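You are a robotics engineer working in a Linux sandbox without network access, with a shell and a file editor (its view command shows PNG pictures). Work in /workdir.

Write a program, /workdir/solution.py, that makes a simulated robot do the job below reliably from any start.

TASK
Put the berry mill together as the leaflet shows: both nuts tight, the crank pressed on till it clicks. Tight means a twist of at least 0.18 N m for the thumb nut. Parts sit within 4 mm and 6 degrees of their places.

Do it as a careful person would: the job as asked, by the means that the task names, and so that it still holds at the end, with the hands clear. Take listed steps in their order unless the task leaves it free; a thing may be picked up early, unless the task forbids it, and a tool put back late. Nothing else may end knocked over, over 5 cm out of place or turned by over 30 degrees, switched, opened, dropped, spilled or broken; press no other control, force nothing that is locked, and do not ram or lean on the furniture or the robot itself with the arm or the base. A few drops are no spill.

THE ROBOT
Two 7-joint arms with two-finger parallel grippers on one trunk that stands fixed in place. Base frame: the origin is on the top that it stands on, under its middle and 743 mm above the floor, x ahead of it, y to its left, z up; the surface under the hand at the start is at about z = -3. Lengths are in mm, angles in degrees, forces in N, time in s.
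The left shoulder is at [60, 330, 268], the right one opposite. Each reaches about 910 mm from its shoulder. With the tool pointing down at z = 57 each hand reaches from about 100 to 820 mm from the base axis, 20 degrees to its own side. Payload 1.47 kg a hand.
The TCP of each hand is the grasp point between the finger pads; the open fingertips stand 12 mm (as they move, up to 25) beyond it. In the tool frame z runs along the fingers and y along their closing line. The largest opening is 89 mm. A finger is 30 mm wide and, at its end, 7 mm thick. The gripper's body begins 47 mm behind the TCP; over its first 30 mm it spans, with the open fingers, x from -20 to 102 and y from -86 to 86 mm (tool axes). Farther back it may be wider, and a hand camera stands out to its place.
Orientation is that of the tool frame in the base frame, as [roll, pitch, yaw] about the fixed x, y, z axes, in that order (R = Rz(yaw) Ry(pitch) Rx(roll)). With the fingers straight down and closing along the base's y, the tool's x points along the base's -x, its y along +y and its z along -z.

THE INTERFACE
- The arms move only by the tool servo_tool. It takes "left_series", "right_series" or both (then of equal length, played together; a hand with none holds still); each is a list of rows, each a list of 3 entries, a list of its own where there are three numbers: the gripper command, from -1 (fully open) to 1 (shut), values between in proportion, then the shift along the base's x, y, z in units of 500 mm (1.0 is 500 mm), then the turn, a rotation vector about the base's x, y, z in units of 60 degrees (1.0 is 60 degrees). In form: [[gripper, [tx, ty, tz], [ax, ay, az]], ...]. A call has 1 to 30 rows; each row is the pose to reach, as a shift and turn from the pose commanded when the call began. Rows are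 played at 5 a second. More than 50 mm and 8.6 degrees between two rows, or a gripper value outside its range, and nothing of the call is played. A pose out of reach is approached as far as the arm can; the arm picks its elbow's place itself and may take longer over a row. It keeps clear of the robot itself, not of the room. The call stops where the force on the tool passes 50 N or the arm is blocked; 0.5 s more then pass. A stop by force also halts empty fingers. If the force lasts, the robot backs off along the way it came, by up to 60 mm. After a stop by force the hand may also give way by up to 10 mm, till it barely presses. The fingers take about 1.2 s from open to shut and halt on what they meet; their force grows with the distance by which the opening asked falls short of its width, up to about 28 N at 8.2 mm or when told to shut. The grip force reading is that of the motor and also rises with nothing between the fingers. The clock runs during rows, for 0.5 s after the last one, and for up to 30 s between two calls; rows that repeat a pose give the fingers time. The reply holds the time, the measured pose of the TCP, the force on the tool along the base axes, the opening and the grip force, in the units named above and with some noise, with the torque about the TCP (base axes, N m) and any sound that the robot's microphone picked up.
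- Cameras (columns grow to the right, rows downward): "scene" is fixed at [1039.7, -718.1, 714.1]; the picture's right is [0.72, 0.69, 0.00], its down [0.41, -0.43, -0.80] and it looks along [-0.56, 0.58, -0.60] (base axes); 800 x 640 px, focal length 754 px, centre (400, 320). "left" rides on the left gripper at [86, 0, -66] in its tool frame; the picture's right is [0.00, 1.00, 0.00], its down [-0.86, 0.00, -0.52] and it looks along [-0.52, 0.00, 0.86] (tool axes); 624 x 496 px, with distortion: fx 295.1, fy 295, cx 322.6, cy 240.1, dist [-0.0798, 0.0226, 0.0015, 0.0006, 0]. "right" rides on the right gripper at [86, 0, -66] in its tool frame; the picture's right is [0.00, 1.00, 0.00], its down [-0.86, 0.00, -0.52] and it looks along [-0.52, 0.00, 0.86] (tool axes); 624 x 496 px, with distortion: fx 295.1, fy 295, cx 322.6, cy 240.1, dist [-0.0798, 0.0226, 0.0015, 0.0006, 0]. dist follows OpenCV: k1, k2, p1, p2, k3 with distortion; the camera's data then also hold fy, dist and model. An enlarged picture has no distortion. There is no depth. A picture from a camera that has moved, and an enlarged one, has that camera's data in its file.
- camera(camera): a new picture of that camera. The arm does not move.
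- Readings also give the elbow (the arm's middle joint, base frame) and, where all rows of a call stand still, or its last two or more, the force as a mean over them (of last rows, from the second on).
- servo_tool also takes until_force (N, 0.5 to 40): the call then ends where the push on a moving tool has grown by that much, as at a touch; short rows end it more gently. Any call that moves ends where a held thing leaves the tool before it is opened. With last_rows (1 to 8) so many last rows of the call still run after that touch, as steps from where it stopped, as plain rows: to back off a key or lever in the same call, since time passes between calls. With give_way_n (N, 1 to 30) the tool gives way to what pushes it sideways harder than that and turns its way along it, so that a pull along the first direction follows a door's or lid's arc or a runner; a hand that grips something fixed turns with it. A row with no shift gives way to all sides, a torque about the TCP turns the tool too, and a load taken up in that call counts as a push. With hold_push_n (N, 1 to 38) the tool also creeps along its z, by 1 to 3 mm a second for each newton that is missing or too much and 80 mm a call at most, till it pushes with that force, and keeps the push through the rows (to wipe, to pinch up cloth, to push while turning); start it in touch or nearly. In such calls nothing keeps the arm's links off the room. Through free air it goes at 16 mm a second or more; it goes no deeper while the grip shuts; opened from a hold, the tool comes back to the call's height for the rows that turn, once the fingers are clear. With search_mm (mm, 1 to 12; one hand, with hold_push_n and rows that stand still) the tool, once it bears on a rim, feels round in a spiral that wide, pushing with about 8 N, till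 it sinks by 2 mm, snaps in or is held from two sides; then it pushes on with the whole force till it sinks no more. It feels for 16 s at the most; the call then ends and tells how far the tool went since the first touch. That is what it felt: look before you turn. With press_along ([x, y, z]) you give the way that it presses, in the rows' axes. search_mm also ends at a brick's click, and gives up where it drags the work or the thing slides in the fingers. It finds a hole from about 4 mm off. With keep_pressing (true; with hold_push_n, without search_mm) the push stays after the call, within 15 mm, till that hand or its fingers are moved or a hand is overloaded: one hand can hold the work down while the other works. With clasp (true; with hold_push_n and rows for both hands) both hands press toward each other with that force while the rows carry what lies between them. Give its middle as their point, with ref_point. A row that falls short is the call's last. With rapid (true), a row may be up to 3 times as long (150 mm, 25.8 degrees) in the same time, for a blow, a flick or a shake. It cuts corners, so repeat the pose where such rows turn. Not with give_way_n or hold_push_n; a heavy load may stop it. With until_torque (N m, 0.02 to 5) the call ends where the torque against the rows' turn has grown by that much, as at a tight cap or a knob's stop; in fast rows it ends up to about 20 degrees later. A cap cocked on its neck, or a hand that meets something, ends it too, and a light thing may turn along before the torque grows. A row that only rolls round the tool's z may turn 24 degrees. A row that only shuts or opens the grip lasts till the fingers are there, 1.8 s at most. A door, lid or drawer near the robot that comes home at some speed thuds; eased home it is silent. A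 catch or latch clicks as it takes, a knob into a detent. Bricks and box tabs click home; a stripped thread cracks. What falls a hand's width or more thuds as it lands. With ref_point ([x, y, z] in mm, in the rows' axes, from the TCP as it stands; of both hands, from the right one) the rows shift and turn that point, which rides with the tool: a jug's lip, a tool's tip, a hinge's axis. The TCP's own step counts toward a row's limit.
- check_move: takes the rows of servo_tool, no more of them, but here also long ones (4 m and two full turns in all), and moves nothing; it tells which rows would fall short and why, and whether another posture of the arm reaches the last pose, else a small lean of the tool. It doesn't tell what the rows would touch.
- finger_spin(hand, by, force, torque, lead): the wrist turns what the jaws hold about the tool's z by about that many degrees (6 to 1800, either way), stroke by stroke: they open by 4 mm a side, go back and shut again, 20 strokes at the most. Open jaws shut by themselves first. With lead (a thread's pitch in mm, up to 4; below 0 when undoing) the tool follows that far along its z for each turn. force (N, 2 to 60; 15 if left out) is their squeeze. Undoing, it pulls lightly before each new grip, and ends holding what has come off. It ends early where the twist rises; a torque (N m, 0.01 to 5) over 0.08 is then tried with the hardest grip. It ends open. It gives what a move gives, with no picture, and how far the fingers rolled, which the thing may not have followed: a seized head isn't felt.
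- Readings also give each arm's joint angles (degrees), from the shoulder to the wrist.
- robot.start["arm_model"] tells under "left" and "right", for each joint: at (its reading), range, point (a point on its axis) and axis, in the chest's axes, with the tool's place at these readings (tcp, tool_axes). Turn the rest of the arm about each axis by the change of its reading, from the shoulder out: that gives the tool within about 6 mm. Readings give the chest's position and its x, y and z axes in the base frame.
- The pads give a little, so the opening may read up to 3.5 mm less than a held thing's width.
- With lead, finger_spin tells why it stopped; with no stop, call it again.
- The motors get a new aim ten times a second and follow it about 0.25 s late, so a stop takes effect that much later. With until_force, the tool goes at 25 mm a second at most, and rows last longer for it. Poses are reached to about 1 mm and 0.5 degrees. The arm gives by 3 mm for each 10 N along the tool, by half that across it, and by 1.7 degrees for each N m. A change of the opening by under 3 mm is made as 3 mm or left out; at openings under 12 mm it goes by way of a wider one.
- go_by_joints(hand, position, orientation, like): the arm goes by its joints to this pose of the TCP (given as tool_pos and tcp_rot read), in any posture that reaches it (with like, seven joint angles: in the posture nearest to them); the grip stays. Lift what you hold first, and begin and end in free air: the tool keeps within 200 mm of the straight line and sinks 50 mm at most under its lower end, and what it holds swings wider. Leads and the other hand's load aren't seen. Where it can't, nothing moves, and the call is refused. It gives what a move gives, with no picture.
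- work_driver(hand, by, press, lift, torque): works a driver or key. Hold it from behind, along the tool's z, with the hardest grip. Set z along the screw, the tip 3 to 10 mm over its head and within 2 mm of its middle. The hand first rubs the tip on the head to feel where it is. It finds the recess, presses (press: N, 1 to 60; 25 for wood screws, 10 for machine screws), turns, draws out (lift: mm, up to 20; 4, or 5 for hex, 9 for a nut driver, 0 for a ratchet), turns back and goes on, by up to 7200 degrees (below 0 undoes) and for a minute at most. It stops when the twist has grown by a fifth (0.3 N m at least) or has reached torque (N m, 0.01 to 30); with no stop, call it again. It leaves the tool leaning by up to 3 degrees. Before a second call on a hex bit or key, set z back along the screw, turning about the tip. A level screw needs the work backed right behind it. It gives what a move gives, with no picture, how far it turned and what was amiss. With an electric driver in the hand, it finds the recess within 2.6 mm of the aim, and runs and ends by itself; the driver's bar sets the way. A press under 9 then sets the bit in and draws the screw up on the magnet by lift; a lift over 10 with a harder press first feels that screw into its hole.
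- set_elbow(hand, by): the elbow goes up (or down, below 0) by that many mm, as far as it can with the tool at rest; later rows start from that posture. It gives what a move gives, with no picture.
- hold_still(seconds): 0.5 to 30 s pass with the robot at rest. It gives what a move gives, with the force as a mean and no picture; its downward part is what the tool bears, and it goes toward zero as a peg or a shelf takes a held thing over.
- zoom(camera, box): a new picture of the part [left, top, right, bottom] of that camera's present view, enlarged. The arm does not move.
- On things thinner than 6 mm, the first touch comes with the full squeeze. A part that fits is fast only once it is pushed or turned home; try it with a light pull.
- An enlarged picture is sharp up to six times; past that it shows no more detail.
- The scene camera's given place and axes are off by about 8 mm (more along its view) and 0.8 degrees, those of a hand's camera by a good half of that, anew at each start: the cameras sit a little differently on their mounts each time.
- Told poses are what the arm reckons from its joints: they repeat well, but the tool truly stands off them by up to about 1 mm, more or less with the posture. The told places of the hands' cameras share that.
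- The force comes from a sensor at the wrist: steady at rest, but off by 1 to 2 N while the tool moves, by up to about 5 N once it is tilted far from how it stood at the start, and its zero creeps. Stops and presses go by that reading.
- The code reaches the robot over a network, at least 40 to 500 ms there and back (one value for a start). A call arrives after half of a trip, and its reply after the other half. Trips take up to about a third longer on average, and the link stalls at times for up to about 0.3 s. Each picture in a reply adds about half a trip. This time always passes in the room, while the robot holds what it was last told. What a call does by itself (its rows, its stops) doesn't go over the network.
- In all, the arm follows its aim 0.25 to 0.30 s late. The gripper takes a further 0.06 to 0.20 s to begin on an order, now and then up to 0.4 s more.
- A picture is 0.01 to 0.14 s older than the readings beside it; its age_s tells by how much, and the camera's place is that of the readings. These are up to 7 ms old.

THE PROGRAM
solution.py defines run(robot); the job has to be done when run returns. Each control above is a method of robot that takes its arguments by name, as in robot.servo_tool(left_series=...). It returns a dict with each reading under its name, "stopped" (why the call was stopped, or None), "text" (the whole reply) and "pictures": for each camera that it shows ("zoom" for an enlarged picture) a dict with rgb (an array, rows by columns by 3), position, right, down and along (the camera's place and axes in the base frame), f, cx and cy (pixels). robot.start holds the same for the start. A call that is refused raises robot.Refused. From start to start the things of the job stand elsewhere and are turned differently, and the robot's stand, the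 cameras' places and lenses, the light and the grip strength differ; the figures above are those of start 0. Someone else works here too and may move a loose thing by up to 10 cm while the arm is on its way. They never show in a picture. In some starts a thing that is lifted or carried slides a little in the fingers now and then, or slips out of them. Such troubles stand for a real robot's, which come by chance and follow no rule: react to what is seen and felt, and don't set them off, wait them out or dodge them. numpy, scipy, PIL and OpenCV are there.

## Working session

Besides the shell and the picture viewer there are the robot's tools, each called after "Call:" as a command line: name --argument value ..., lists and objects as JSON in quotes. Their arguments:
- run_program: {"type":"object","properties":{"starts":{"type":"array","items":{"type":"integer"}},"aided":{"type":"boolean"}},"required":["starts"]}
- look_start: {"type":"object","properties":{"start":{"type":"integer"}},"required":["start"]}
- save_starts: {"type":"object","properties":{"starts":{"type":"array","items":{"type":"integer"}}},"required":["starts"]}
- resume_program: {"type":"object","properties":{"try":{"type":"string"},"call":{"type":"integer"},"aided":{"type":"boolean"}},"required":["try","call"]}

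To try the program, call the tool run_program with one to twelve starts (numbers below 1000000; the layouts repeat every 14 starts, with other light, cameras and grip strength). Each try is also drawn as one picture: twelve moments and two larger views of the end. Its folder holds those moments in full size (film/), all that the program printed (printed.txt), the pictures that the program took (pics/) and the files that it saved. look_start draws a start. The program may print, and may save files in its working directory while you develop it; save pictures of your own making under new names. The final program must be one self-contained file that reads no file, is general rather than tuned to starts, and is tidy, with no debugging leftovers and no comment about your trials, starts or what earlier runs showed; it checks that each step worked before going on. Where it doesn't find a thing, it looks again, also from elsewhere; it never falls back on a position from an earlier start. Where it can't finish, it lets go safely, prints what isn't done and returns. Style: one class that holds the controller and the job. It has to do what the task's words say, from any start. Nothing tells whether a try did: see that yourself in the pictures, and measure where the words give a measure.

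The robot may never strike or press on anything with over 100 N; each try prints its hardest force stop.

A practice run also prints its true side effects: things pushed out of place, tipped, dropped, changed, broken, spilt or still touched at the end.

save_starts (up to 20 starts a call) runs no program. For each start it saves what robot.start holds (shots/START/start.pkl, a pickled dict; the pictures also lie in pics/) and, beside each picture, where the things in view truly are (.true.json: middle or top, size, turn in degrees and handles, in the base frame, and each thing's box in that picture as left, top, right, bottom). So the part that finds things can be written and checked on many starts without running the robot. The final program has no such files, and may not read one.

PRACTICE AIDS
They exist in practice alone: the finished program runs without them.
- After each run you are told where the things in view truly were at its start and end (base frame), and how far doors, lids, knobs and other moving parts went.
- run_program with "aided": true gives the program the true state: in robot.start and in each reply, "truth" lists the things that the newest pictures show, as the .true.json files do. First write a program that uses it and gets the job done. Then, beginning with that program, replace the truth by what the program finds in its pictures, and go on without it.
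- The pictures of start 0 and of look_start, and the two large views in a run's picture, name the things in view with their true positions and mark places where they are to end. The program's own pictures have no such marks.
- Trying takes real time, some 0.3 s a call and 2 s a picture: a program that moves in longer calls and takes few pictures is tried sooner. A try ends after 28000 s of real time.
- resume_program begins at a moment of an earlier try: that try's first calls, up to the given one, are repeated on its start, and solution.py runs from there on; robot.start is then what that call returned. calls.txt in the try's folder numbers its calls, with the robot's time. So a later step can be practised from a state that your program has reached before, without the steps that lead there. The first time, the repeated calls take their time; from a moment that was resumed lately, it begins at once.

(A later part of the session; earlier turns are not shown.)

View /workdir/runs/061_start3134/film.png

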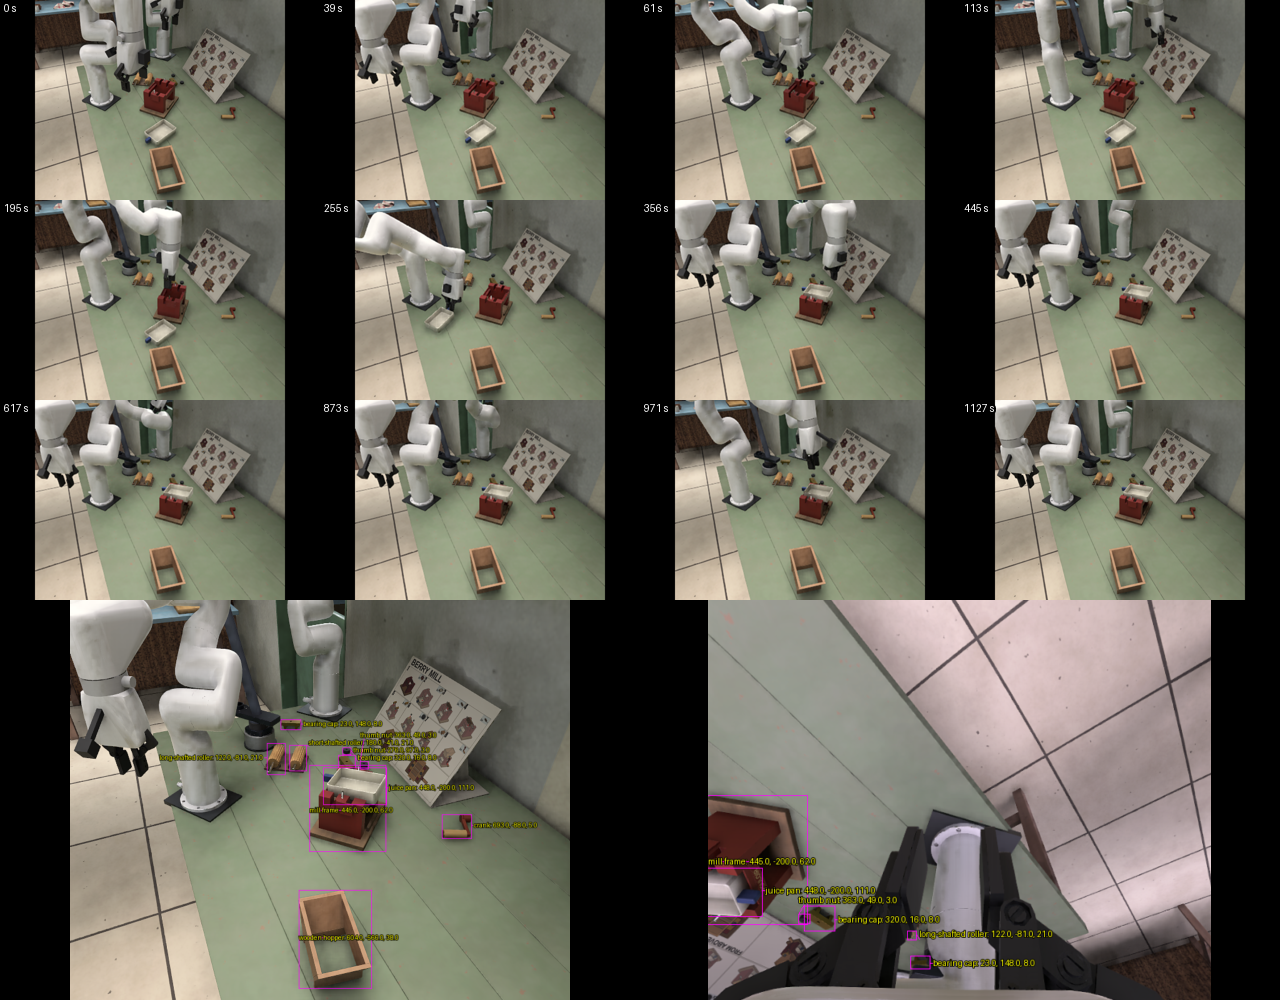

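```bash
cd /workdir && sed -n '124,182p' runs/061_start3134/dev.txt | cut -c1-250; echo ...; sed -n '280,292p;338,345p' runs/061_start3134/dev.txt | cut -c1-250
```

```text
sight #29 pan ok moved 0.6 0.1 sup [0.9] agr [0.91 0.71] err [-0.5 -1.2 -1.5] yaw -0.2 tilt 0
 . 147 servo {'until_f': 8}  l [265.6, -340.7, 35.5] F [0.1, 0.0, 0.2] w 24.1 q [50, 73, 55, 52, -54, 74, 1]  
sight #30 pan ok moved 0.5 0.1 sup [0.86] agr [0.92 0.56] err [-0.4 -0.7 -1.6] yaw -0.2 tilt 0
 . 149 servo   l [265.6, -340.7, 35.6] F [0.2, -0.6, 0.6] w 13.3 q [50, 73, 55, 52, -54, 74, 1]  
 . 150 servo {'until_f': 9}  l [265.3, -339.6, 55.2] F [0.0, -0.1, -1.0] w 13.3 q [50, 71, 55, 52, -53, 76, 1]  
 . 151 servo   l [265.3, -340.1, 115.5] F [0.1, -0.2, -1.1] w 13.3 q [51, 68, 57, 48, -51, 83, -1]  
check_hold #31 pan ok moved 1.3 0.8 sup [0.29, 0.59, 0.56, 0.5, 0.32, 0.12] agr [0.9  0.58] err [-0.8 -1.8  0.9] yaw -0.5 tilt 0
 . 153 go_by  STOP l [362.3, -224.8, 236.2] F [-0.1, -0.2, 0.2] w 0.0 q [63, 32, -2, 72, 0, 75, 69]  ['stopped (left hand): the held thing left the tool']
Trouble: the pan has slipped out of the fingers.
 . 154 go_by   l [341.8, -248.8, 150.2] F [0.1, 0.0, 0.3] w 0.0 q [64, 41, 2, 71, -5, 70, -53]  
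seatview #32 lost True [13.  -0.8  0.2  0.2 -0.2 -0.1]
 . 156 go_by   l [321.3, -212.4, 150.4] F [0.0, 0.0, 0.3] w 0.0 q [63, 28, 3, 92, -6, 58, -111]  
seatview #33 lost True [13.4 -0.9  0.7 -0.1 -0.3 -0.3]
 . 158 go_by   l [366.4, -218.4, 156.4] F [-0.1, -0.2, 0.3] w 0.0 q [61, 26, 0, 97, 0, 46, 1]  
seatview #34 lost True [13.4 -0.9  0.7 -0.1 -0.3 -0.3]
check_seat pan FAIL sup [0.23, 0.23, 0.23, 0.25, 0.22, 0.25] off [13.4 -0.9  0.7 -0.1 -0.3 -0.3] err [-18.4 -16.1 -87.3] yaw 2.0 tilt 5
 . 164 go_by   l [457.6, -123.2, 234.2] F [0.0, -0.2, 0.1] w 0.0 q [49, 17, -1, 97, 3, 55, -14]  
close #35 pan [(0.08, 2), (0.07, 0), (0.07, 2), (0.1, 2)] err [ 28.4  27.6 -73.5] yaw -11.4 tilt 5
 . 167 go_by   l [449.7, -249.8, 247.3] F [0.0, -0.2, 0.1] w 0.0 q [55, 39, 1, 62, 0, 68, -4]  
close #36 pan [(0.34, 0), (0.38, 2), (0.27, 1), (0.23, 2)] err [ 14.2  42.7 -87.5] yaw -2.9 tilt 5
 . 169 go_by   l [512.9, -167.3, 229.0] F [0.0, -0.2, 0.2] w 0.0 q [48, 48, -4, 46, 6, 87, 75]  
examine #37 pan 0.23 err [  3.3  19.6 -24.9] yaw -17.1 tilt 5 up [ 0.96 -0.13 -0.25] bottom 37.4
 . 172 go_by   l [613.3, -143.3, 234.3] F [0.0, -0.1, 0.3] w 0.0 q [40, 50, 2, 44, -4, 74, 12]  
close #38 pan [] [ 579. -124.   11.]
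 . 174 go_by   l [206.9, -85.6, 565.4] F [0.2, -0.4, 0.0] w 0.0 q [49, 2, 16, 58, 10, 110, 23]  
 . 175 go_by   l [-102.4, 294.1, 594.9] F [0.0, -0.3, 0.1] w 0.0 q [66, -46, 19, 72, 25, 146, 31]  
 . 176 go_by   l [-253.1, 233.9, 242.3] F [0.2, -0.2, 0.2] w 0.0 q [125, -30, 32, 138, 16, 73, -3]  
close #39 pan [(0.3, 2), (0.2, 1), (0.14, 2), (0.08, 0)] err [-706.4  397.6  -73.5] yaw 44.3 tilt 5
 . 178 go_by   l [-170.2, 186.1, 243.1] F [0.1, 0.2, 0.4] w 0.0 q [141, -39, 4, 148, 6, 74, 52]  
examine #40 pan 0.46 err [-710.8  403.2  -57.6] yaw 40.8 tilt 5 up [-0.99 -0.01  0.1 ] bottom 13.4
 . 180 go_by   l [-30.0, 205.4, 378.2] F [0.0, -0.2, 0.0] w 0.0 q [112, -42, 9, 125, 2, 119, -19]  
 . 181 go_by   l [17.4, 208.4, 408.7] F [0.0, -0.1, 0.1] w 0.0 q [97, -35, 4, 118, 3, 132, -43]  
 . 182 go_by   l [110.7, 84.5, 322.2] F [0.2, -0.1, 0.2] w 0.0 q [96, -18, -8, 119, -10, 110, -36]  
 . 183 go_by   l [281.4, -121.9, 327.4] F [0.1, 0.0, 0.0] w 0.0 q [73, 2, -8, 99, -2, 76, -145] DEV8 
 . 185 go_by   l [518.5, -168.7, 216.7] F [0.1, -0.1, 0.0] w 0.0 q [29, 46, 36, 59, -27, 78, -151]  
close #41 pan [(0.25, 2), (0.28, 2), (0.21, 0), (0.21, 2)] err [ 87.5 -41.7 -73.5] yaw 28.4 tilt 5
 . 187 go_by   l [540.7, -136.6, 186.9] F [0.1, -0.1, 0.3] w 0.0 q [30, 41, 18, 69, -4, 68, -19]  
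 . 188 go_by   l [602.6, -70.5, 184.8] F [-0.1, -0.4, 0.4] w 0.0 q [32, 35, 0, 79, 20, 58, 112]  
examine #42 pan 0.11 err [ 90.2 -75.2 -99.5] yaw -2.5 tilt 5 up [0. 0. 1.] bottom -0.0
 . 190 go_by   l [304.7, 188.7, 552.5] F [0.0, -0.3, 0.4] w 0.0 q [31, -20, 0, 80, 0, 120, 0]  
 . 191 go_by   r [379.3, -748.3, 336.9] F [-0.5, 0.1, -0.8] w 28.8 q [-51, 2, 0, 99, -6, 71, -73]  
 . 192 go_by   r [694.1, -755.8, 185.8] F [-0.8, 0.4, -0.8] w 28.8 q [-32, 55, 1, 47, -11, 62, -148]  
close #43 pan [(0.43, 2), (0.25, 0), (0.28, 2), (0.11, 1)] err [ 326.5 -691.   -99.5] yaw 31.8 tilt 5
 . 194 go_by   r [602.6, -832.1, 226.4] F [-0.4, 0.5, -0.7] w 28.8 q [-42, 50, -3, 47, 5, 69, -14]  
 . 195 go_by   r [513.2, -883.1, 275.6] F [-0.5, 0.4, -0.4] w 28.8 q [-54, 46, -3, 47, 19, 77, 121]  
examine #44 pan 0.19 err [ 326.1 -691.8  -99.6] yaw -44.8 tilt 5 up [-0.  0.  1.] bottom -0.2
 . 197 go_by   r [140.6, -551.3, 266.3] F [-0.5, 0.0, -0.2] w 28.8 q [-68, -50, -1, 150, -1, 80, 1]  
 . 198 servo   l [304.7, 188.7, 552.6] F [0.0, -0.3, 0.3] w 41.8 q [31, -20, 0, 80, 0, 120, 0]  
 . 199 go_by   l [-0.9, 308.3, 516.7] F [0.2, -0.1, 0.2] w 41.8 q [63, -51, 15, 98, 4, 152, -21]  
 . 200 go_by   l [-85.4, 337.4, 504.9] F [0.0, 0.0, 0.2] w 41.8 q [89, -42, 36, 93, 9, 153, -96]  
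 . 201 go_by   l [-184.3, 138.3, 190.4] F [0.1, -0.3, 0.3] w 41.8 q [128, -26, 4, 148, 18, 63, -92]  
begin left cost 5.2 open 42 z [-0.14  0.22 -0.96]
neigh #45 [0.89]
sight #46 pan ok moved 10.5 0.3 sup [0.28, 0.16, 0.17, 0.44, 0.56, 0.56] agr [0.89 0.84] err [-712.1  392.9  -57.6] yaw 41.5 tilt 5
 . 204 servo   l [-193.5, 142.8, 132.3] F [0.2, -0.3, 0.2] w 41.8 q [129, -20, 6, 154, 22, 51, -94]  
sight #47 pan FAIL the pan is not where it was moved 13.4 0.0 sup [0.28, 0.3, 0.22, 0.24, 0.32, 0.0] agr [0.87 0.76] err [-712.1  392.9  -71.1] yaw 41.5 tilt 5
Trouble: the pan is not where it was.
 . 206 servo   l [-186.4, 130.5, 190.5] F [0.1, -0.2, 0.2] w 41.8 q [127, -25, 4, 148, 19, 63, -93]  
 . 210 go_by   l [-190.1, 202.8, 290.7] F [0.2, 0.0, 0.2] w 41.8 q [129, -40, 9, 141, 21, 82, -82]  
...
examine #68 pan 0.23 err [-585.6  673.4  -42.3] yaw -41.0 tilt 5 up [ 0. -1. -0.] bottom -0.1
 . 316 go_by   l [-262.4, 334.7, 243.1] F [0.2, -0.2, 0.2] w 27.7 q [-140, -32, -32, 139, -18, 74, -12]  
close #69 pan [(0.31, 0), (0.34, 2), (0.19, 1), (0.19, 2)] err [-681.   444.2  -99.5] yaw -40.8 tilt 5
 . 318 go_by   l [-180.4, 381.8, 242.9] F [0.1, -0.2, 0.4] w 27.7 q [-130, -52, -26, 151, -24, 82, -52]  
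examine #70 pan 0.43 err [-690.5  450.9  -89.1] yaw -40.6 tilt 5 up [ 0.2  -0.01 -0.98] bottom 1.5
 . 320 go_by   l [-75.9, 601.1, 243.3] F [0.2, -0.4, 0.5] w 27.7 q [-117, -32, -2, 144, 3, 71, 61]  
close #71 pan [(0.11, 1), (0.11, 2), (0.05, 0), (0.05, 2)] err [-519.6  836.2  -42.2] yaw 5.5 tilt 5
 . 322 go_by   l [-175.6, 538.5, 364.5] F [0.3, -0.4, 0.4] w 27.7 q [-137, -40, -3, 132, 2, 78, -20]  
 . 324 go_by   l [104.6, 421.4, 463.5] F [-0.2, -0.3, 0.4] w 27.7 q [-79, -62, -10, 121, 14, 121, -39]  
 . 325 go_by  STOP l [29.9, 164.1, 462.8] F [0.0, -0.3, 0.6] w 27.7 q [75, -65, 13, 124, 4, 103, 44] DEV107 ['the left forearm leant on something, up to 99 N', 'hardest press of base, trunk or arm so far: 96 N', 'stopped (left hand): the arm was bloc
Trouble: the left arm was stopped on its way.
 . 329 go_by   l [-47.8, 175.7, 408.7] F [0.0, -0.3, 0.4] w 27.7 q [78, -52, 42, 120, -5, 114, 46]  ['hardest press of base, trunk or arm so far: 96 N']
 . 330 go_by   l [-38.9, 211.9, 348.9] F [0.2, -0.3, 0.4] w 27.7 q [115, -42, 24, 131, -7, 116, 52]  ['hardest press of base, trunk or arm so far: 96 N']
 . 377 go_by   l [149.9, 280.5, 415.7] F [0.2, -0.5, 0.7] w 27.7 q [18, -65, 10, 128, -3, 117, -17]  ['hardest press of base, trunk or arm so far: 96 N']
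 . 378 go_by   l [-56.3, 146.1, 456.8] F [0.2, -0.3, 0.4] w 27.7 q [68, -55, 24, 114, 15, 111, -32]  ['hardest press of base, trunk or arm so far: 96 N']
 . 379 go_by   l [-171.9, 162.0, 242.8] F [0.2, -0.4, 0.6] w 27.7 q [139, -34, 4, 145, 4, 73, 20]  ['hardest press of base, trunk or arm so far: 96 N']
examine #85 pan 0.29 err [-636.6  467.6  -73. ] yaw 38.1 tilt 5 up [-1. -0. -0.] bottom 0.3
 . 381 go_by   l [42.8, 190.6, 400.3] F [0.1, -0.3, 0.7] w 27.7 q [101, -44, 14, 125, -13, 122, -21]  ['hardest press of base, trunk or arm so far: 96 N']
 . 382 go_by  STOP l [51.4, 111.9, 391.5] F [-1.2, 0.2, 0.2] w 27.7 q [91, -35, 12, 120, -11, 111, -19] DEV22 ['hardest press of base, trunk or arm so far: 96 N', 'stopped (left hand): the arm was blocked (arm near the other arm)']
Trouble: the left arm was stopped on its way.
 . 386 go_by   l [33.8, 336.1, 447.0] F [0.2, -0.1, 0.7] w 27.7 q [95, -44, 12, 124, 0, 156, -13]  ['hardest press of base, trunk or arm so far: 96 N']
```

```bash
cd /workdir && cat src/d_arm.py
```

```text
# -------------------------------------------------------------------- arms

SIDE = {"left": -1.0, "right": 1.0}
LINKS = np.array([(0, 0, 0), (0, 0, 0), (0, 0, 293), (52.5, 0, 0), (-77.5, 0, 342.5), (0, 0, 0), (-76, 0, 97)])
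TOOL_LENGTH = 149.8
WRIST, FULL_STRETCH = 247.0, 722.0  # the wrist lies so far behind the TCP, and at most so far from the shoulder
LOWEST = np.array([-167.0, -108, -167, 30, -167, -86, -167])
HIGHEST = np.array([167.0, 110, 167, 174, 167, 168, 167])
JOINT_WEIGHTS = np.array([1.0, 1.0, 0.7, 0.7, 0.4, 0.4, 0.2])
WIDEST = 89.0
CAMERA_MOUNT = pose((86, 0, -66), np.array([[0, -0.8552, -0.5183], [1, 0, 0], [0, -0.5183, 0.8552]]))
# The right arm's links as capsules (link, one end, other end, radius); the left is its mirror image.
CAPSULES = [
    (0, (0, -15, 0), (0, 80, 0), 53), (1, (0, 85, 0), (0, 75, 125), 49), (1, (0, 60, 130), (0, 0, 135), 51),
    (1, (0, 0, 170), (0, 0, 210), 48), (2, (15, 5, -50), (52, 15, 0), 49), (2, (52, -25, 0), (52, -62, 0), 47),
    (3, (-20, -65, 20), (-77, -65, 85), 44), (3, (-77, -30, 88), (-77, 0, 90), 45),
    (3, (-77, 0, 125), (-77, 0, 200), 44), (4, (0, -30, -110), (0, -60, -75), 36),
    (4, (0, -60, -40), (0, -58, 0), 39), (5, (0, -20, 0), (0, 15, 0), 45), (5, (-40, 0, 10), (-76, 0, 0), 45),
    (5, (-76, 0, 30), (-76, 0, 55), 43)]


def beads(a, b, radius, spacing=35):
    """Balls (x, y, z, radius) strung from a to b."""
    count = int(np.ceil(np.linalg.norm(np.subtract(a, b)) / spacing)) + 1
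    return np.c_[np.linspace(a, b, count), np.full(count, radius)]


ARM_BALLS = np.vstack([beads(a, b, radius) for _, a, b, radius in CAPSULES])
ARM_LINKS = np.concatenate([[link] * len(beads(a, b, radius)) for link, a, b, radius in CAPSULES])


def other(hand):
    return HANDS[1 - HANDS.index(hand)]


def shoulder(hand):
    return np.array([60.0, -330.0 * SIDE[hand], 268.0])


def column(hand):
    return beads(shoulder(hand) * (1, 1, 0.15), shoulder(hand) * (1, 1, 0.85), 53)


def fingertip(width):
    """How far the fingertips stand beyond the TCP at an opening."""
    return np.sqrt(56.0 ** 2 - (width / 2 - 7.5) ** 2) - 30.0


def hand_balls(width):
    """The gripper at an opening, as balls in the tool frame."""
    tip, pad = fingertip(width), width / 2
    knuckle = [np.interp(width, (0, 44, WIDEST), values) for values in ((44, 64, 77), (-43, -51, -68))]
    half = [(x, pad + 3.5, tip - 3.5, 3.5) for x in (-12.5, -4, 4, 12.5)]
    half += [(x, pad + 7, tip - back, 7) for x in (-9, 9) for back in (15, 27, 39)]
    half += [(x, pad + 12, tip - 46, 9) for x in (-6, 6)]
    half += [(0, pad + 24, tip - 57, 9), (0, *knuckle, 9)]
    half += [(x, y, -60, 14) for x in (-12, 12) for y in (12, 38)]
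    half += [(0, 23, -92, 31), (0, 16, -130, 38), (0, 44, -169, 13), (-44, 6, -94, 17), (-44, 6, -112, 17)]
    centre = [(0, 0, -166, 41), (94, 0, -84, 21), (72, 0, -100, 9), (55, 0, -112, 9)]
    return np.vstack([half, np.array(half) * (1, -1, 1, 1), centre])


def link_frames(hand, joints):
    """Rotations (n, 7, 3, 3) and origins (n, 7, 3) of the links for n postures."""
    angles = np.radians(np.atleast_2d(joints))
    rotations, origins = np.empty((len(angles), 7, 3, 3)), np.empty((len(angles), 7, 3))
    rotation, origin = np.tile(np.eye(3), (len(angles), 1, 1)), shoulder(hand)
    for i in range(7):
        origin = origin + rotation @ LINKS[i]
        a, b, angle = (2, 0, angles[:, i]) if i % 2 else (0, 1, angles[:, i] * SIDE[hand])
        cos, sin = np.cos(angle)[:, None], np.sin(angle)[:, None]
        rotation[:, :, a], rotation[:, :, b] = (cos * rotation[:, :, a] + sin * rotation[:, :, b],
                                                cos * rotation[:, :, b] - sin * rotation[:, :, a])
        rotations[:, i], origins[:, i] = rotation, origin
    return rotations, origins


def tool_of(rotations, origins):
    tools = np.tile(np.eye(4), (len(origins), 1, 1))
    tools[:, :3, :3] = rotations[:, 6] * (-1, -1, 1)
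    tools[:, :3, 3] = origins[:, 6] + TOOL_LENGTH * rotations[:, 6, :, 2]
    return tools


def forward(hand, joints):
    return tool_of(*link_frames(hand, joints))


def arm_centres(hand, rotations, origins):
    local = ARM_BALLS[:, :3] * (1, SIDE[hand], 1)
    return np.einsum("nbij,bj->nbi", rotations[:, ARM_LINKS], local) + origins[:, ARM_LINKS]


def carried(tools, balls):
    """Centres (n, balls, 3) of tool-frame balls at n tool poses."""
    return balls[:, :3] @ tools[:, :3, :3].transpose(0, 2, 1) + tools[:, None, :3, 3]


def lowest(tools, balls):
    return (carried(tools, balls)[..., 2] - balls[:, 3]).min(1)


def solve_joints(hand, tools, joints, rounds=25, wrap_wrist=False):
    """Damped least squares from the given postures to the tool poses; returns postures and success."""
    joints = np.array(joints, float)
    done, active = np.zeros(len(joints), bool), np.arange(len(joints))
    for _ in range(rounds):
        rotations, origins = link_frames(hand, joints[active])
        now, goal = tool_of(rotations, origins), tools[active]
        spin = Rotation.from_matrix(goal[:, :3, :3] @ now[:, :3, :3].transpose(0, 2, 1)).as_rotvec()
        error = np.c_[goal[:, :3, 3] - now[:, :3, 3], 250 * spin]
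        there = np.linalg.norm(error, axis=1) < 0.3
        done[active[there]] = True
        if there.all():
            break
        axes = np.stack([rotations[:, i, :, 1] if i % 2 else rotations[:, i, :, 2] * SIDE[hand]
                         for i in range(7)], 1)
        rates = np.concatenate([np.cross(axes, now[:, None, :3, 3] - origins), 250 * axes], 2)[~there]
        active, error = active[~there], error[~there]
        normal = rates.transpose(0, 2, 1) @ rates + 60 * np.eye(6)
        step = np.degrees(rates @ np.linalg.solve(normal, error[..., None]))[..., 0]
        ahead = joints[active] + step / np.maximum(1, np.abs(step).max(1, keepdims=True) / 25)
        if wrap_wrist:
            ahead[:, 6] = wrap(ahead[:, 6])
        joints[active] = np.clip(ahead, LOWEST, HIGHEST)
    return joints, done


def seed_postures(hand, tools, swivels):
    """Rough elbow-up postures (tools x swivels, 7) to start the solver from."""
    wrist = tools[:, :3, 3] - WRIST * tools[:, :3, 2] - shoulder(hand)
    heading = np.degrees(np.arctan2(wrist[:, 1], wrist[:, 0])) * SIDE[hand]
    out = np.maximum(np.hypot(wrist[:, 0], wrist[:, 1]) - 70, 60)
    span = np.clip(np.hypot(out, wrist[:, 2]), 200, 640)
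    elbow = np.degrees(np.arccos((span ** 2 - 297.7 ** 2 - 351.2 ** 2) / (2 * 297.7 * 351.2))) + 22.9
    lift = np.degrees(np.arctan2(out, wrist[:, 2])
                      - np.arccos((297.7 ** 2 + span ** 2 - 351.2 ** 2) / (2 * 297.7 * span))) - 10.2
    seeds = np.zeros((len(tools), len(swivels), 7))
    seeds[..., 0], seeds[..., 2] = heading[:, None] + swivels, -np.asarray(swivels)
    seeds[..., 1], seeds[..., 3] = lift[:, None], elbow[:, None]
    seeds = seeds.reshape(-1, 7)
    rest = (link_frames(hand, seeds)[0][:, 3].transpose(0, 2, 1)
            @ (np.repeat(tools[:, :3, :3], len(swivels), 0) * (-1, -1, 1)))
    seeds[:, 4] = np.degrees(np.arctan2(rest[:, 1, 2], rest[:, 0, 2])) * SIDE[hand]
    seeds[:, 5] = np.degrees(np.arccos(np.clip(rest[:, 2, 2], -1, 1)))
    seeds[:, 6] = np.degrees(np.arctan2(rest[:, 2, 1], -rest[:, 2, 0])) * SIDE[hand]
    folded = np.abs(seeds[:, 4]) > 120
    seeds[folded, 4:] = wrap(seeds[folded, 4:] * (1, -1, 1) + (180, 0, 180))
    return np.clip(seeds, LOWEST, HIGHEST)


def legs(hand, start, goal):
    """Postures that cut a joint move into pieces in which the tool keeps near a straight line and
    makes less than half a turn."""
    if np.abs(goal - start).max() < 0.5:
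        return []
    tools = forward(hand, np.linspace(start, goal, 9))
    places = tools[:, :3, 3]
    if (np.linalg.norm(places - np.linspace(places[0], places[-1], 9), axis=1).max() < 110
            and places[:, 2].min() > min(places[0, 2], places[-1, 2]) - 25
            and sum(apart(a, b)[1] for a, b in zip(tools, tools[1:])) < 160):
        return [goal]
    return legs(hand, start, (start + goal) / 2) + legs(hand, (start + goal) / 2, goal)


def escapes(hand, postures, count, random):
    """Postures in which the tool stands somewhere above or ahead of where it does in the given ones."""
    seeds = np.repeat(postures, count, axis=0)
    if not count:
        return seeds
    tools = forward(hand, seeds)
    tools[:, :3, 3] += random.uniform((-40, -120, 0), (220, 120, 260), (len(seeds), 3)) * random.random((len(seeds), 1))
    found, solved = solve_joints(hand, tools, seeds)
    return found[solved]


def shortest_path(nodes, links, free):
    """The shortest way from the first posture to the second, or None. Those two are linked to all the others,
    and each other to so many of its nearest; free(postures) tells where the arm may be."""
    lengths = np.linalg.norm((nodes[:, None] - nodes) * JOINT_WEIGHTS, axis=2)
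    linked = lengths.argsort(1).argsort(1) <= links
    linked[:2] = True
    a, b = np.nonzero(np.triu(linked | linked.T, 1))
    for parts in 2 ** np.arange(1, 9):
        shares = np.arange(1, parts, 2)[:, None] / parts
        coarse = np.flatnonzero(np.abs((nodes[a] - nodes[b]) * JOINT_WEIGHTS).sum(1) > 2 * parts)
        good = np.ones(len(a), bool)
        for some in np.array_split(coarse, len(coarse) * parts // 800 + 1) if len(coarse) else ():
            tests = nodes[a[some], None] * shares + nodes[b[some], None] * (1 - shares)
            good[some] = free(tests.reshape(-1, 7)).reshape(len(some), -1).all(1)
        a, b = a[good], b[good]
    graph = np.zeros_like(lengths)
    graph[a, b] = lengths[a, b] + 6
    before, path = csgraph.dijkstra(graph, directed=False, indices=0, return_predecessors=True)[1], [1]
    while path[-1] > 0:
        path.append(before[path[-1]])
    return nodes[path[::-1]] if path[-1] == 0 else None


def tightness(room):
    """The cost of having only so much room to spare."""
    return np.interp(room, (0, 12, 28), (5, 1.2, 0))


def awkwardness(joints):
    """A cost that grows near joint ends and singular postures and with a swivelled elbow."""
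    to_end = np.minimum(joints - LOWEST, HIGHEST - joints)
    near_end = np.clip(1 - to_end / (15, 15, 15, 15, 15, 15, 25), 0, 1) ** 2
    straight_wrist = np.clip(1 - np.abs(joints[..., 5]) / 25, 0, 1)
    return (2 * near_end.sum(-1) + 2 * straight_wrist + (joints[..., 2] / 110) ** 2
            + (joints[..., 4] / 110) ** 2 + (joints[..., 6] / 240) ** 2 + (joints[..., 5] < 0))


def fixtures(table):
    """The table top, the arms' foot plates and the pole between the arms, as bodies."""
    solids = [box((-3000, 3000), (-3000, 3000), (table - 200, table), TABLE)]
    feet = [solid for y in (-330, 330) for solid in (
        box((-7, 127), (y - 67, y + 67), (table, 4), ROBOT), rod(2, (60, y), 65, 0, 16, ROBOT, 12),
        box((-45, 60), (y - 32, y + 32), (15, 75), ROBOT))]
    stand = [rod(2, (0, 0), 50, table, 48, ROBOT, 12), rod(2, (0, 0), 36, 48, 75, ROBOT, 12),
             box((-112, 52), (-29, 29), (72, 92), ROBOT)]
    pole = build([rod(2, (0, 0), 28, -10, 620, ROBOT, 8), box((-70, 70), (-80, 80), (600, 760), ROBOT)])
    return [(build(group), np.eye(4)) for group in (solids, feet[:3], feet[3:], stand)] + [
        (pole, shift(z=90) @ turn(Y, -13.7))]


def facing_down(heading, tilt=0.0):
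    """Tool rotation with the fingers down and the camera looking along the heading, tilted that way."""
    return turn(Z, heading) @ turn(Y, 180 - tilt)


def looking_at(target, distance, heading, dip):
    """The tool pose whose camera sees the target in its middle, `dip` degrees below level."""
    tool = facing_down(heading, 58.8 - dip)
    camera = tool @ CAMERA_MOUNT
    return moved(tool, np.asarray(target, float) - distance * camera[:3, 2] - camera[:3, 3])
```

```bash
cd /workdir && ls runs/061_start3134 runs/061_start3134/pics | head -30; sed -n 60,110p src/x_log.py | cut -c1-260; cat ck.py
```

```text
runs/061_start3134:
calls.txt
chk
dev.txt
film
film.png
pics
printed.txt
solution.py
st

runs/061_start3134/pics:
000_left.json
000_left.png
000_right.json
000_right.png
000_scene.json
000_scene.png
001_zoom.json
001_zoom.png
002_zoom.json
002_zoom.png
003_zoom.json
003_zoom.png
007_zoom.json
007_zoom.png
009_zoom.json
009_zoom.png
012_zoom.json
012_zoom.png
    def glide(s,h,*a,**k):
        r=MillBuilder.glide(s,h,*a,**k)
        if r and 'falls short' in r: print('SHORT FAIL',h,np.round(apart(s.tool(h),a[-1]),1),a[-1][:3,3].round())
        return r
    def verdict(s):
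        T={}
        for c in CAMERAS:
            s.look(c)
            for t in s.now.get('truth') or []: T[t['name'],tuple(np.round(np.array(t['centre'])/10))]=t
        F=[t for t in T.values() if t['name']=='mill frame']
        if not F: return
        f=true_place(F[0],s.scale,0)[1];out=[]
        for t in T.values():
            k=NAMES.get(t['name'])
            if k and k.seats:
                c=apply(inverse(f),t['centre']);d=min((c-apply(s.sized(se),build(k.solids,s.scale).middle) for se in k.seats),key=np.linalg.norm)
                out.append(f"{k.name[:3]}{d.round().astype(int).tolist()}y{0 if k is NUT else (t['yaw']-F[0]['yaw']+45)%90-45:.0f}t{(t['tilt']+45)%90-45}".replace(' ','').replace('y0','').replace('t0',''))
        print('END',*out)
    def stand_clear(s):
        s.verdict();MillBuilder.stand_clear(s)
    def start_thread(s,h): r=MillBuilder.start_thread(s,h);print('thread',r);return r
    def stamp(s,*a): print('==',*a,'| call',getattr(s,'ncall',0),'t',s.now['time_s'],'real',int(time.time()-s.t0),'sim',int(getattr(s,'simt',0)),'cpu',int(time.process_time()),'MB',resource.getrusage(0).ru_maxrss//1024)
    def dump(s):
        st={k:v for k,v in s.__dict__.items() if k not in('robot','now','views','lastraw','mishaps')};st['now']={k:v for k,v in s.now.items() if k!='pictures'};st['raws']=[dict(v.raw,mount=s.mounts[v.camera],table=v.table) for v in s.views]
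        os.makedirs('st',exist_ok=True);Pk(open(f'st/{getattr(s,"ncall",0)}.pkl','wb')).dump((st,{c:{k:(v if k!='rgb' else np.zeros(v.shape[:2]+(0,))) for k,v in p.items()} for c,p in s.robot.start['pictures'].items()}))
    def persist(s,step,*a,**k):
        s.tstep=s.now['time_s']
        if step.__name__ not in('find_part','look_around'): s.stamp(step.__name__,a[0].name if a else '');s.dump()
        return MillBuilder.persist(s,step,*a,**k)
    def calibrate(s,*a):
        MillBuilder.calibrate(s,*a);print('calib table %.1f scale %.3f'%(s.table,s.scale),s.err(FRAME,s.frame.place),[(t['foot_top_z'][0],t['size'][0]/200) for t in s.lastraw['truth'] or [] if t['name']=='mill frame'])
    def begin(s,ways,**k):
        w=MillBuilder.begin(s,ways,**k);print('begin',w.hand,'cost %.1f'%w.cost,'open %.0f'%w.opening,'z',w.chain[-1][:3,2].round(2));return w
    def choose_site(s):
        r=MillBuilder.choose_site(s);print(f'SITE {s.frame.place[:2,3].round()},{bearing(s.frame.place[:3,0]):.0f}->'+(f'{r[:2,3].round()},{bearing(r[:3,0]):.0f}' if r is not None else 'none'));return r
    def lay(s,w): print('LAY',s.load[w.hand].kind.name,w.path.goal[:3,3].round(),w.path.goal[2,:3].round(1));MillBuilder.lay(s,w)
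KINDS={k.name:k for k in [*NAMES.values(),FULL_CRADLE]}
class Pk(pickle.Pickler):
    def persistent_id(s,o):
        if o is Record: return ('R',)
        if type(o) is list:
            for i,(k,se) in enumerate(STEPS):
                if o is se: return ('s',i)
        if type(o) is Record:
            for k in KINDS.values():
                if o is k: return ('k',k.name)
                if o in k.pinches: return ('g',k.name,k.pinches.index(o))
class Un(pickle.Unpickler):
    def persistent_load(s,p): return Record if p[0]=='R' else STEPS[p[1]][1] if p[0]=='s' else KINDS[p[1]] if p[0]=='k' else KINDS[p[1]].pinches[p[2]]
SC={}
_refine,_agreement=refine,agreement
exec(open('solution.py').read())
import sys,glob
from mont import mont
def rec(run,n):
    D=pickle.load(open(glob.glob(f'runs/{run}/chk/{n:03}.pkl')[0],'rb'));r=D['raw'];p=dict(r['picture']);p['rgb']=cv2.imdecode(p['rgb'],1)
    v=make_view(r['camera'],p,r['mount'],r['balls']);v.table=r['table'];v.rgb=p['rgb']
    D=Record(**D);D.v=v;D.k=KINDS[D.kind];D.shape=build(D.k.solids,D.scale)
    D.oth=fixtures(D.table)[1:]+[(build(LEAFLET.solids,D.leaf[1]),D.leaf[0])]+[(build(KINDS[k].solids,D.scale),q) for k,q in D.others]
    D.T=[t for t in r['truth'] or [] if NAMES.get(t['name']) is D.k];D.n=n
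    return D
def err(D,place):
    c=apply(place,D.shape.middle)
    return min((c-t['centre'] for t in D.T),key=np.linalg.norm).round(1) if D.T else None
def draw(v,bodies,others=()):
    im=np.sqrt(v.rgb[...,::-1]*255.).astype(np.uint8).copy()
    for sh,p in bodies:
        loc=inverse(v.place)@p;pts,n=edge_points(v,sh,loc,list(others),5.)
        for q in project(v,apply(loc,pts)): cv2.circle(im,(int(q[0]*8),int(q[1]*8)),7,(0,255,255),-1,shift=3)
    return im
if __name__=='__main__' and len(sys.argv)>2 and sys.argv[0]=='ck.py':
    ims=[]
    for n in sys.argv[2:]:
        D=rec(sys.argv[1],int(n.rstrip('br')));im=draw(D.v,[] if n[-1]=='r' else [(D.shape,D.before if n[-1]=='b' else D.after)],D.oth);cv2.putText(im,f'{n} {D.tag}',(4,20),0,.7,(255,255,0),2);ims.append(im)
    mont(ims,'v/a.png',2 if len(ims)<5 else 3,624 if len(ims)<5 else 450)
```

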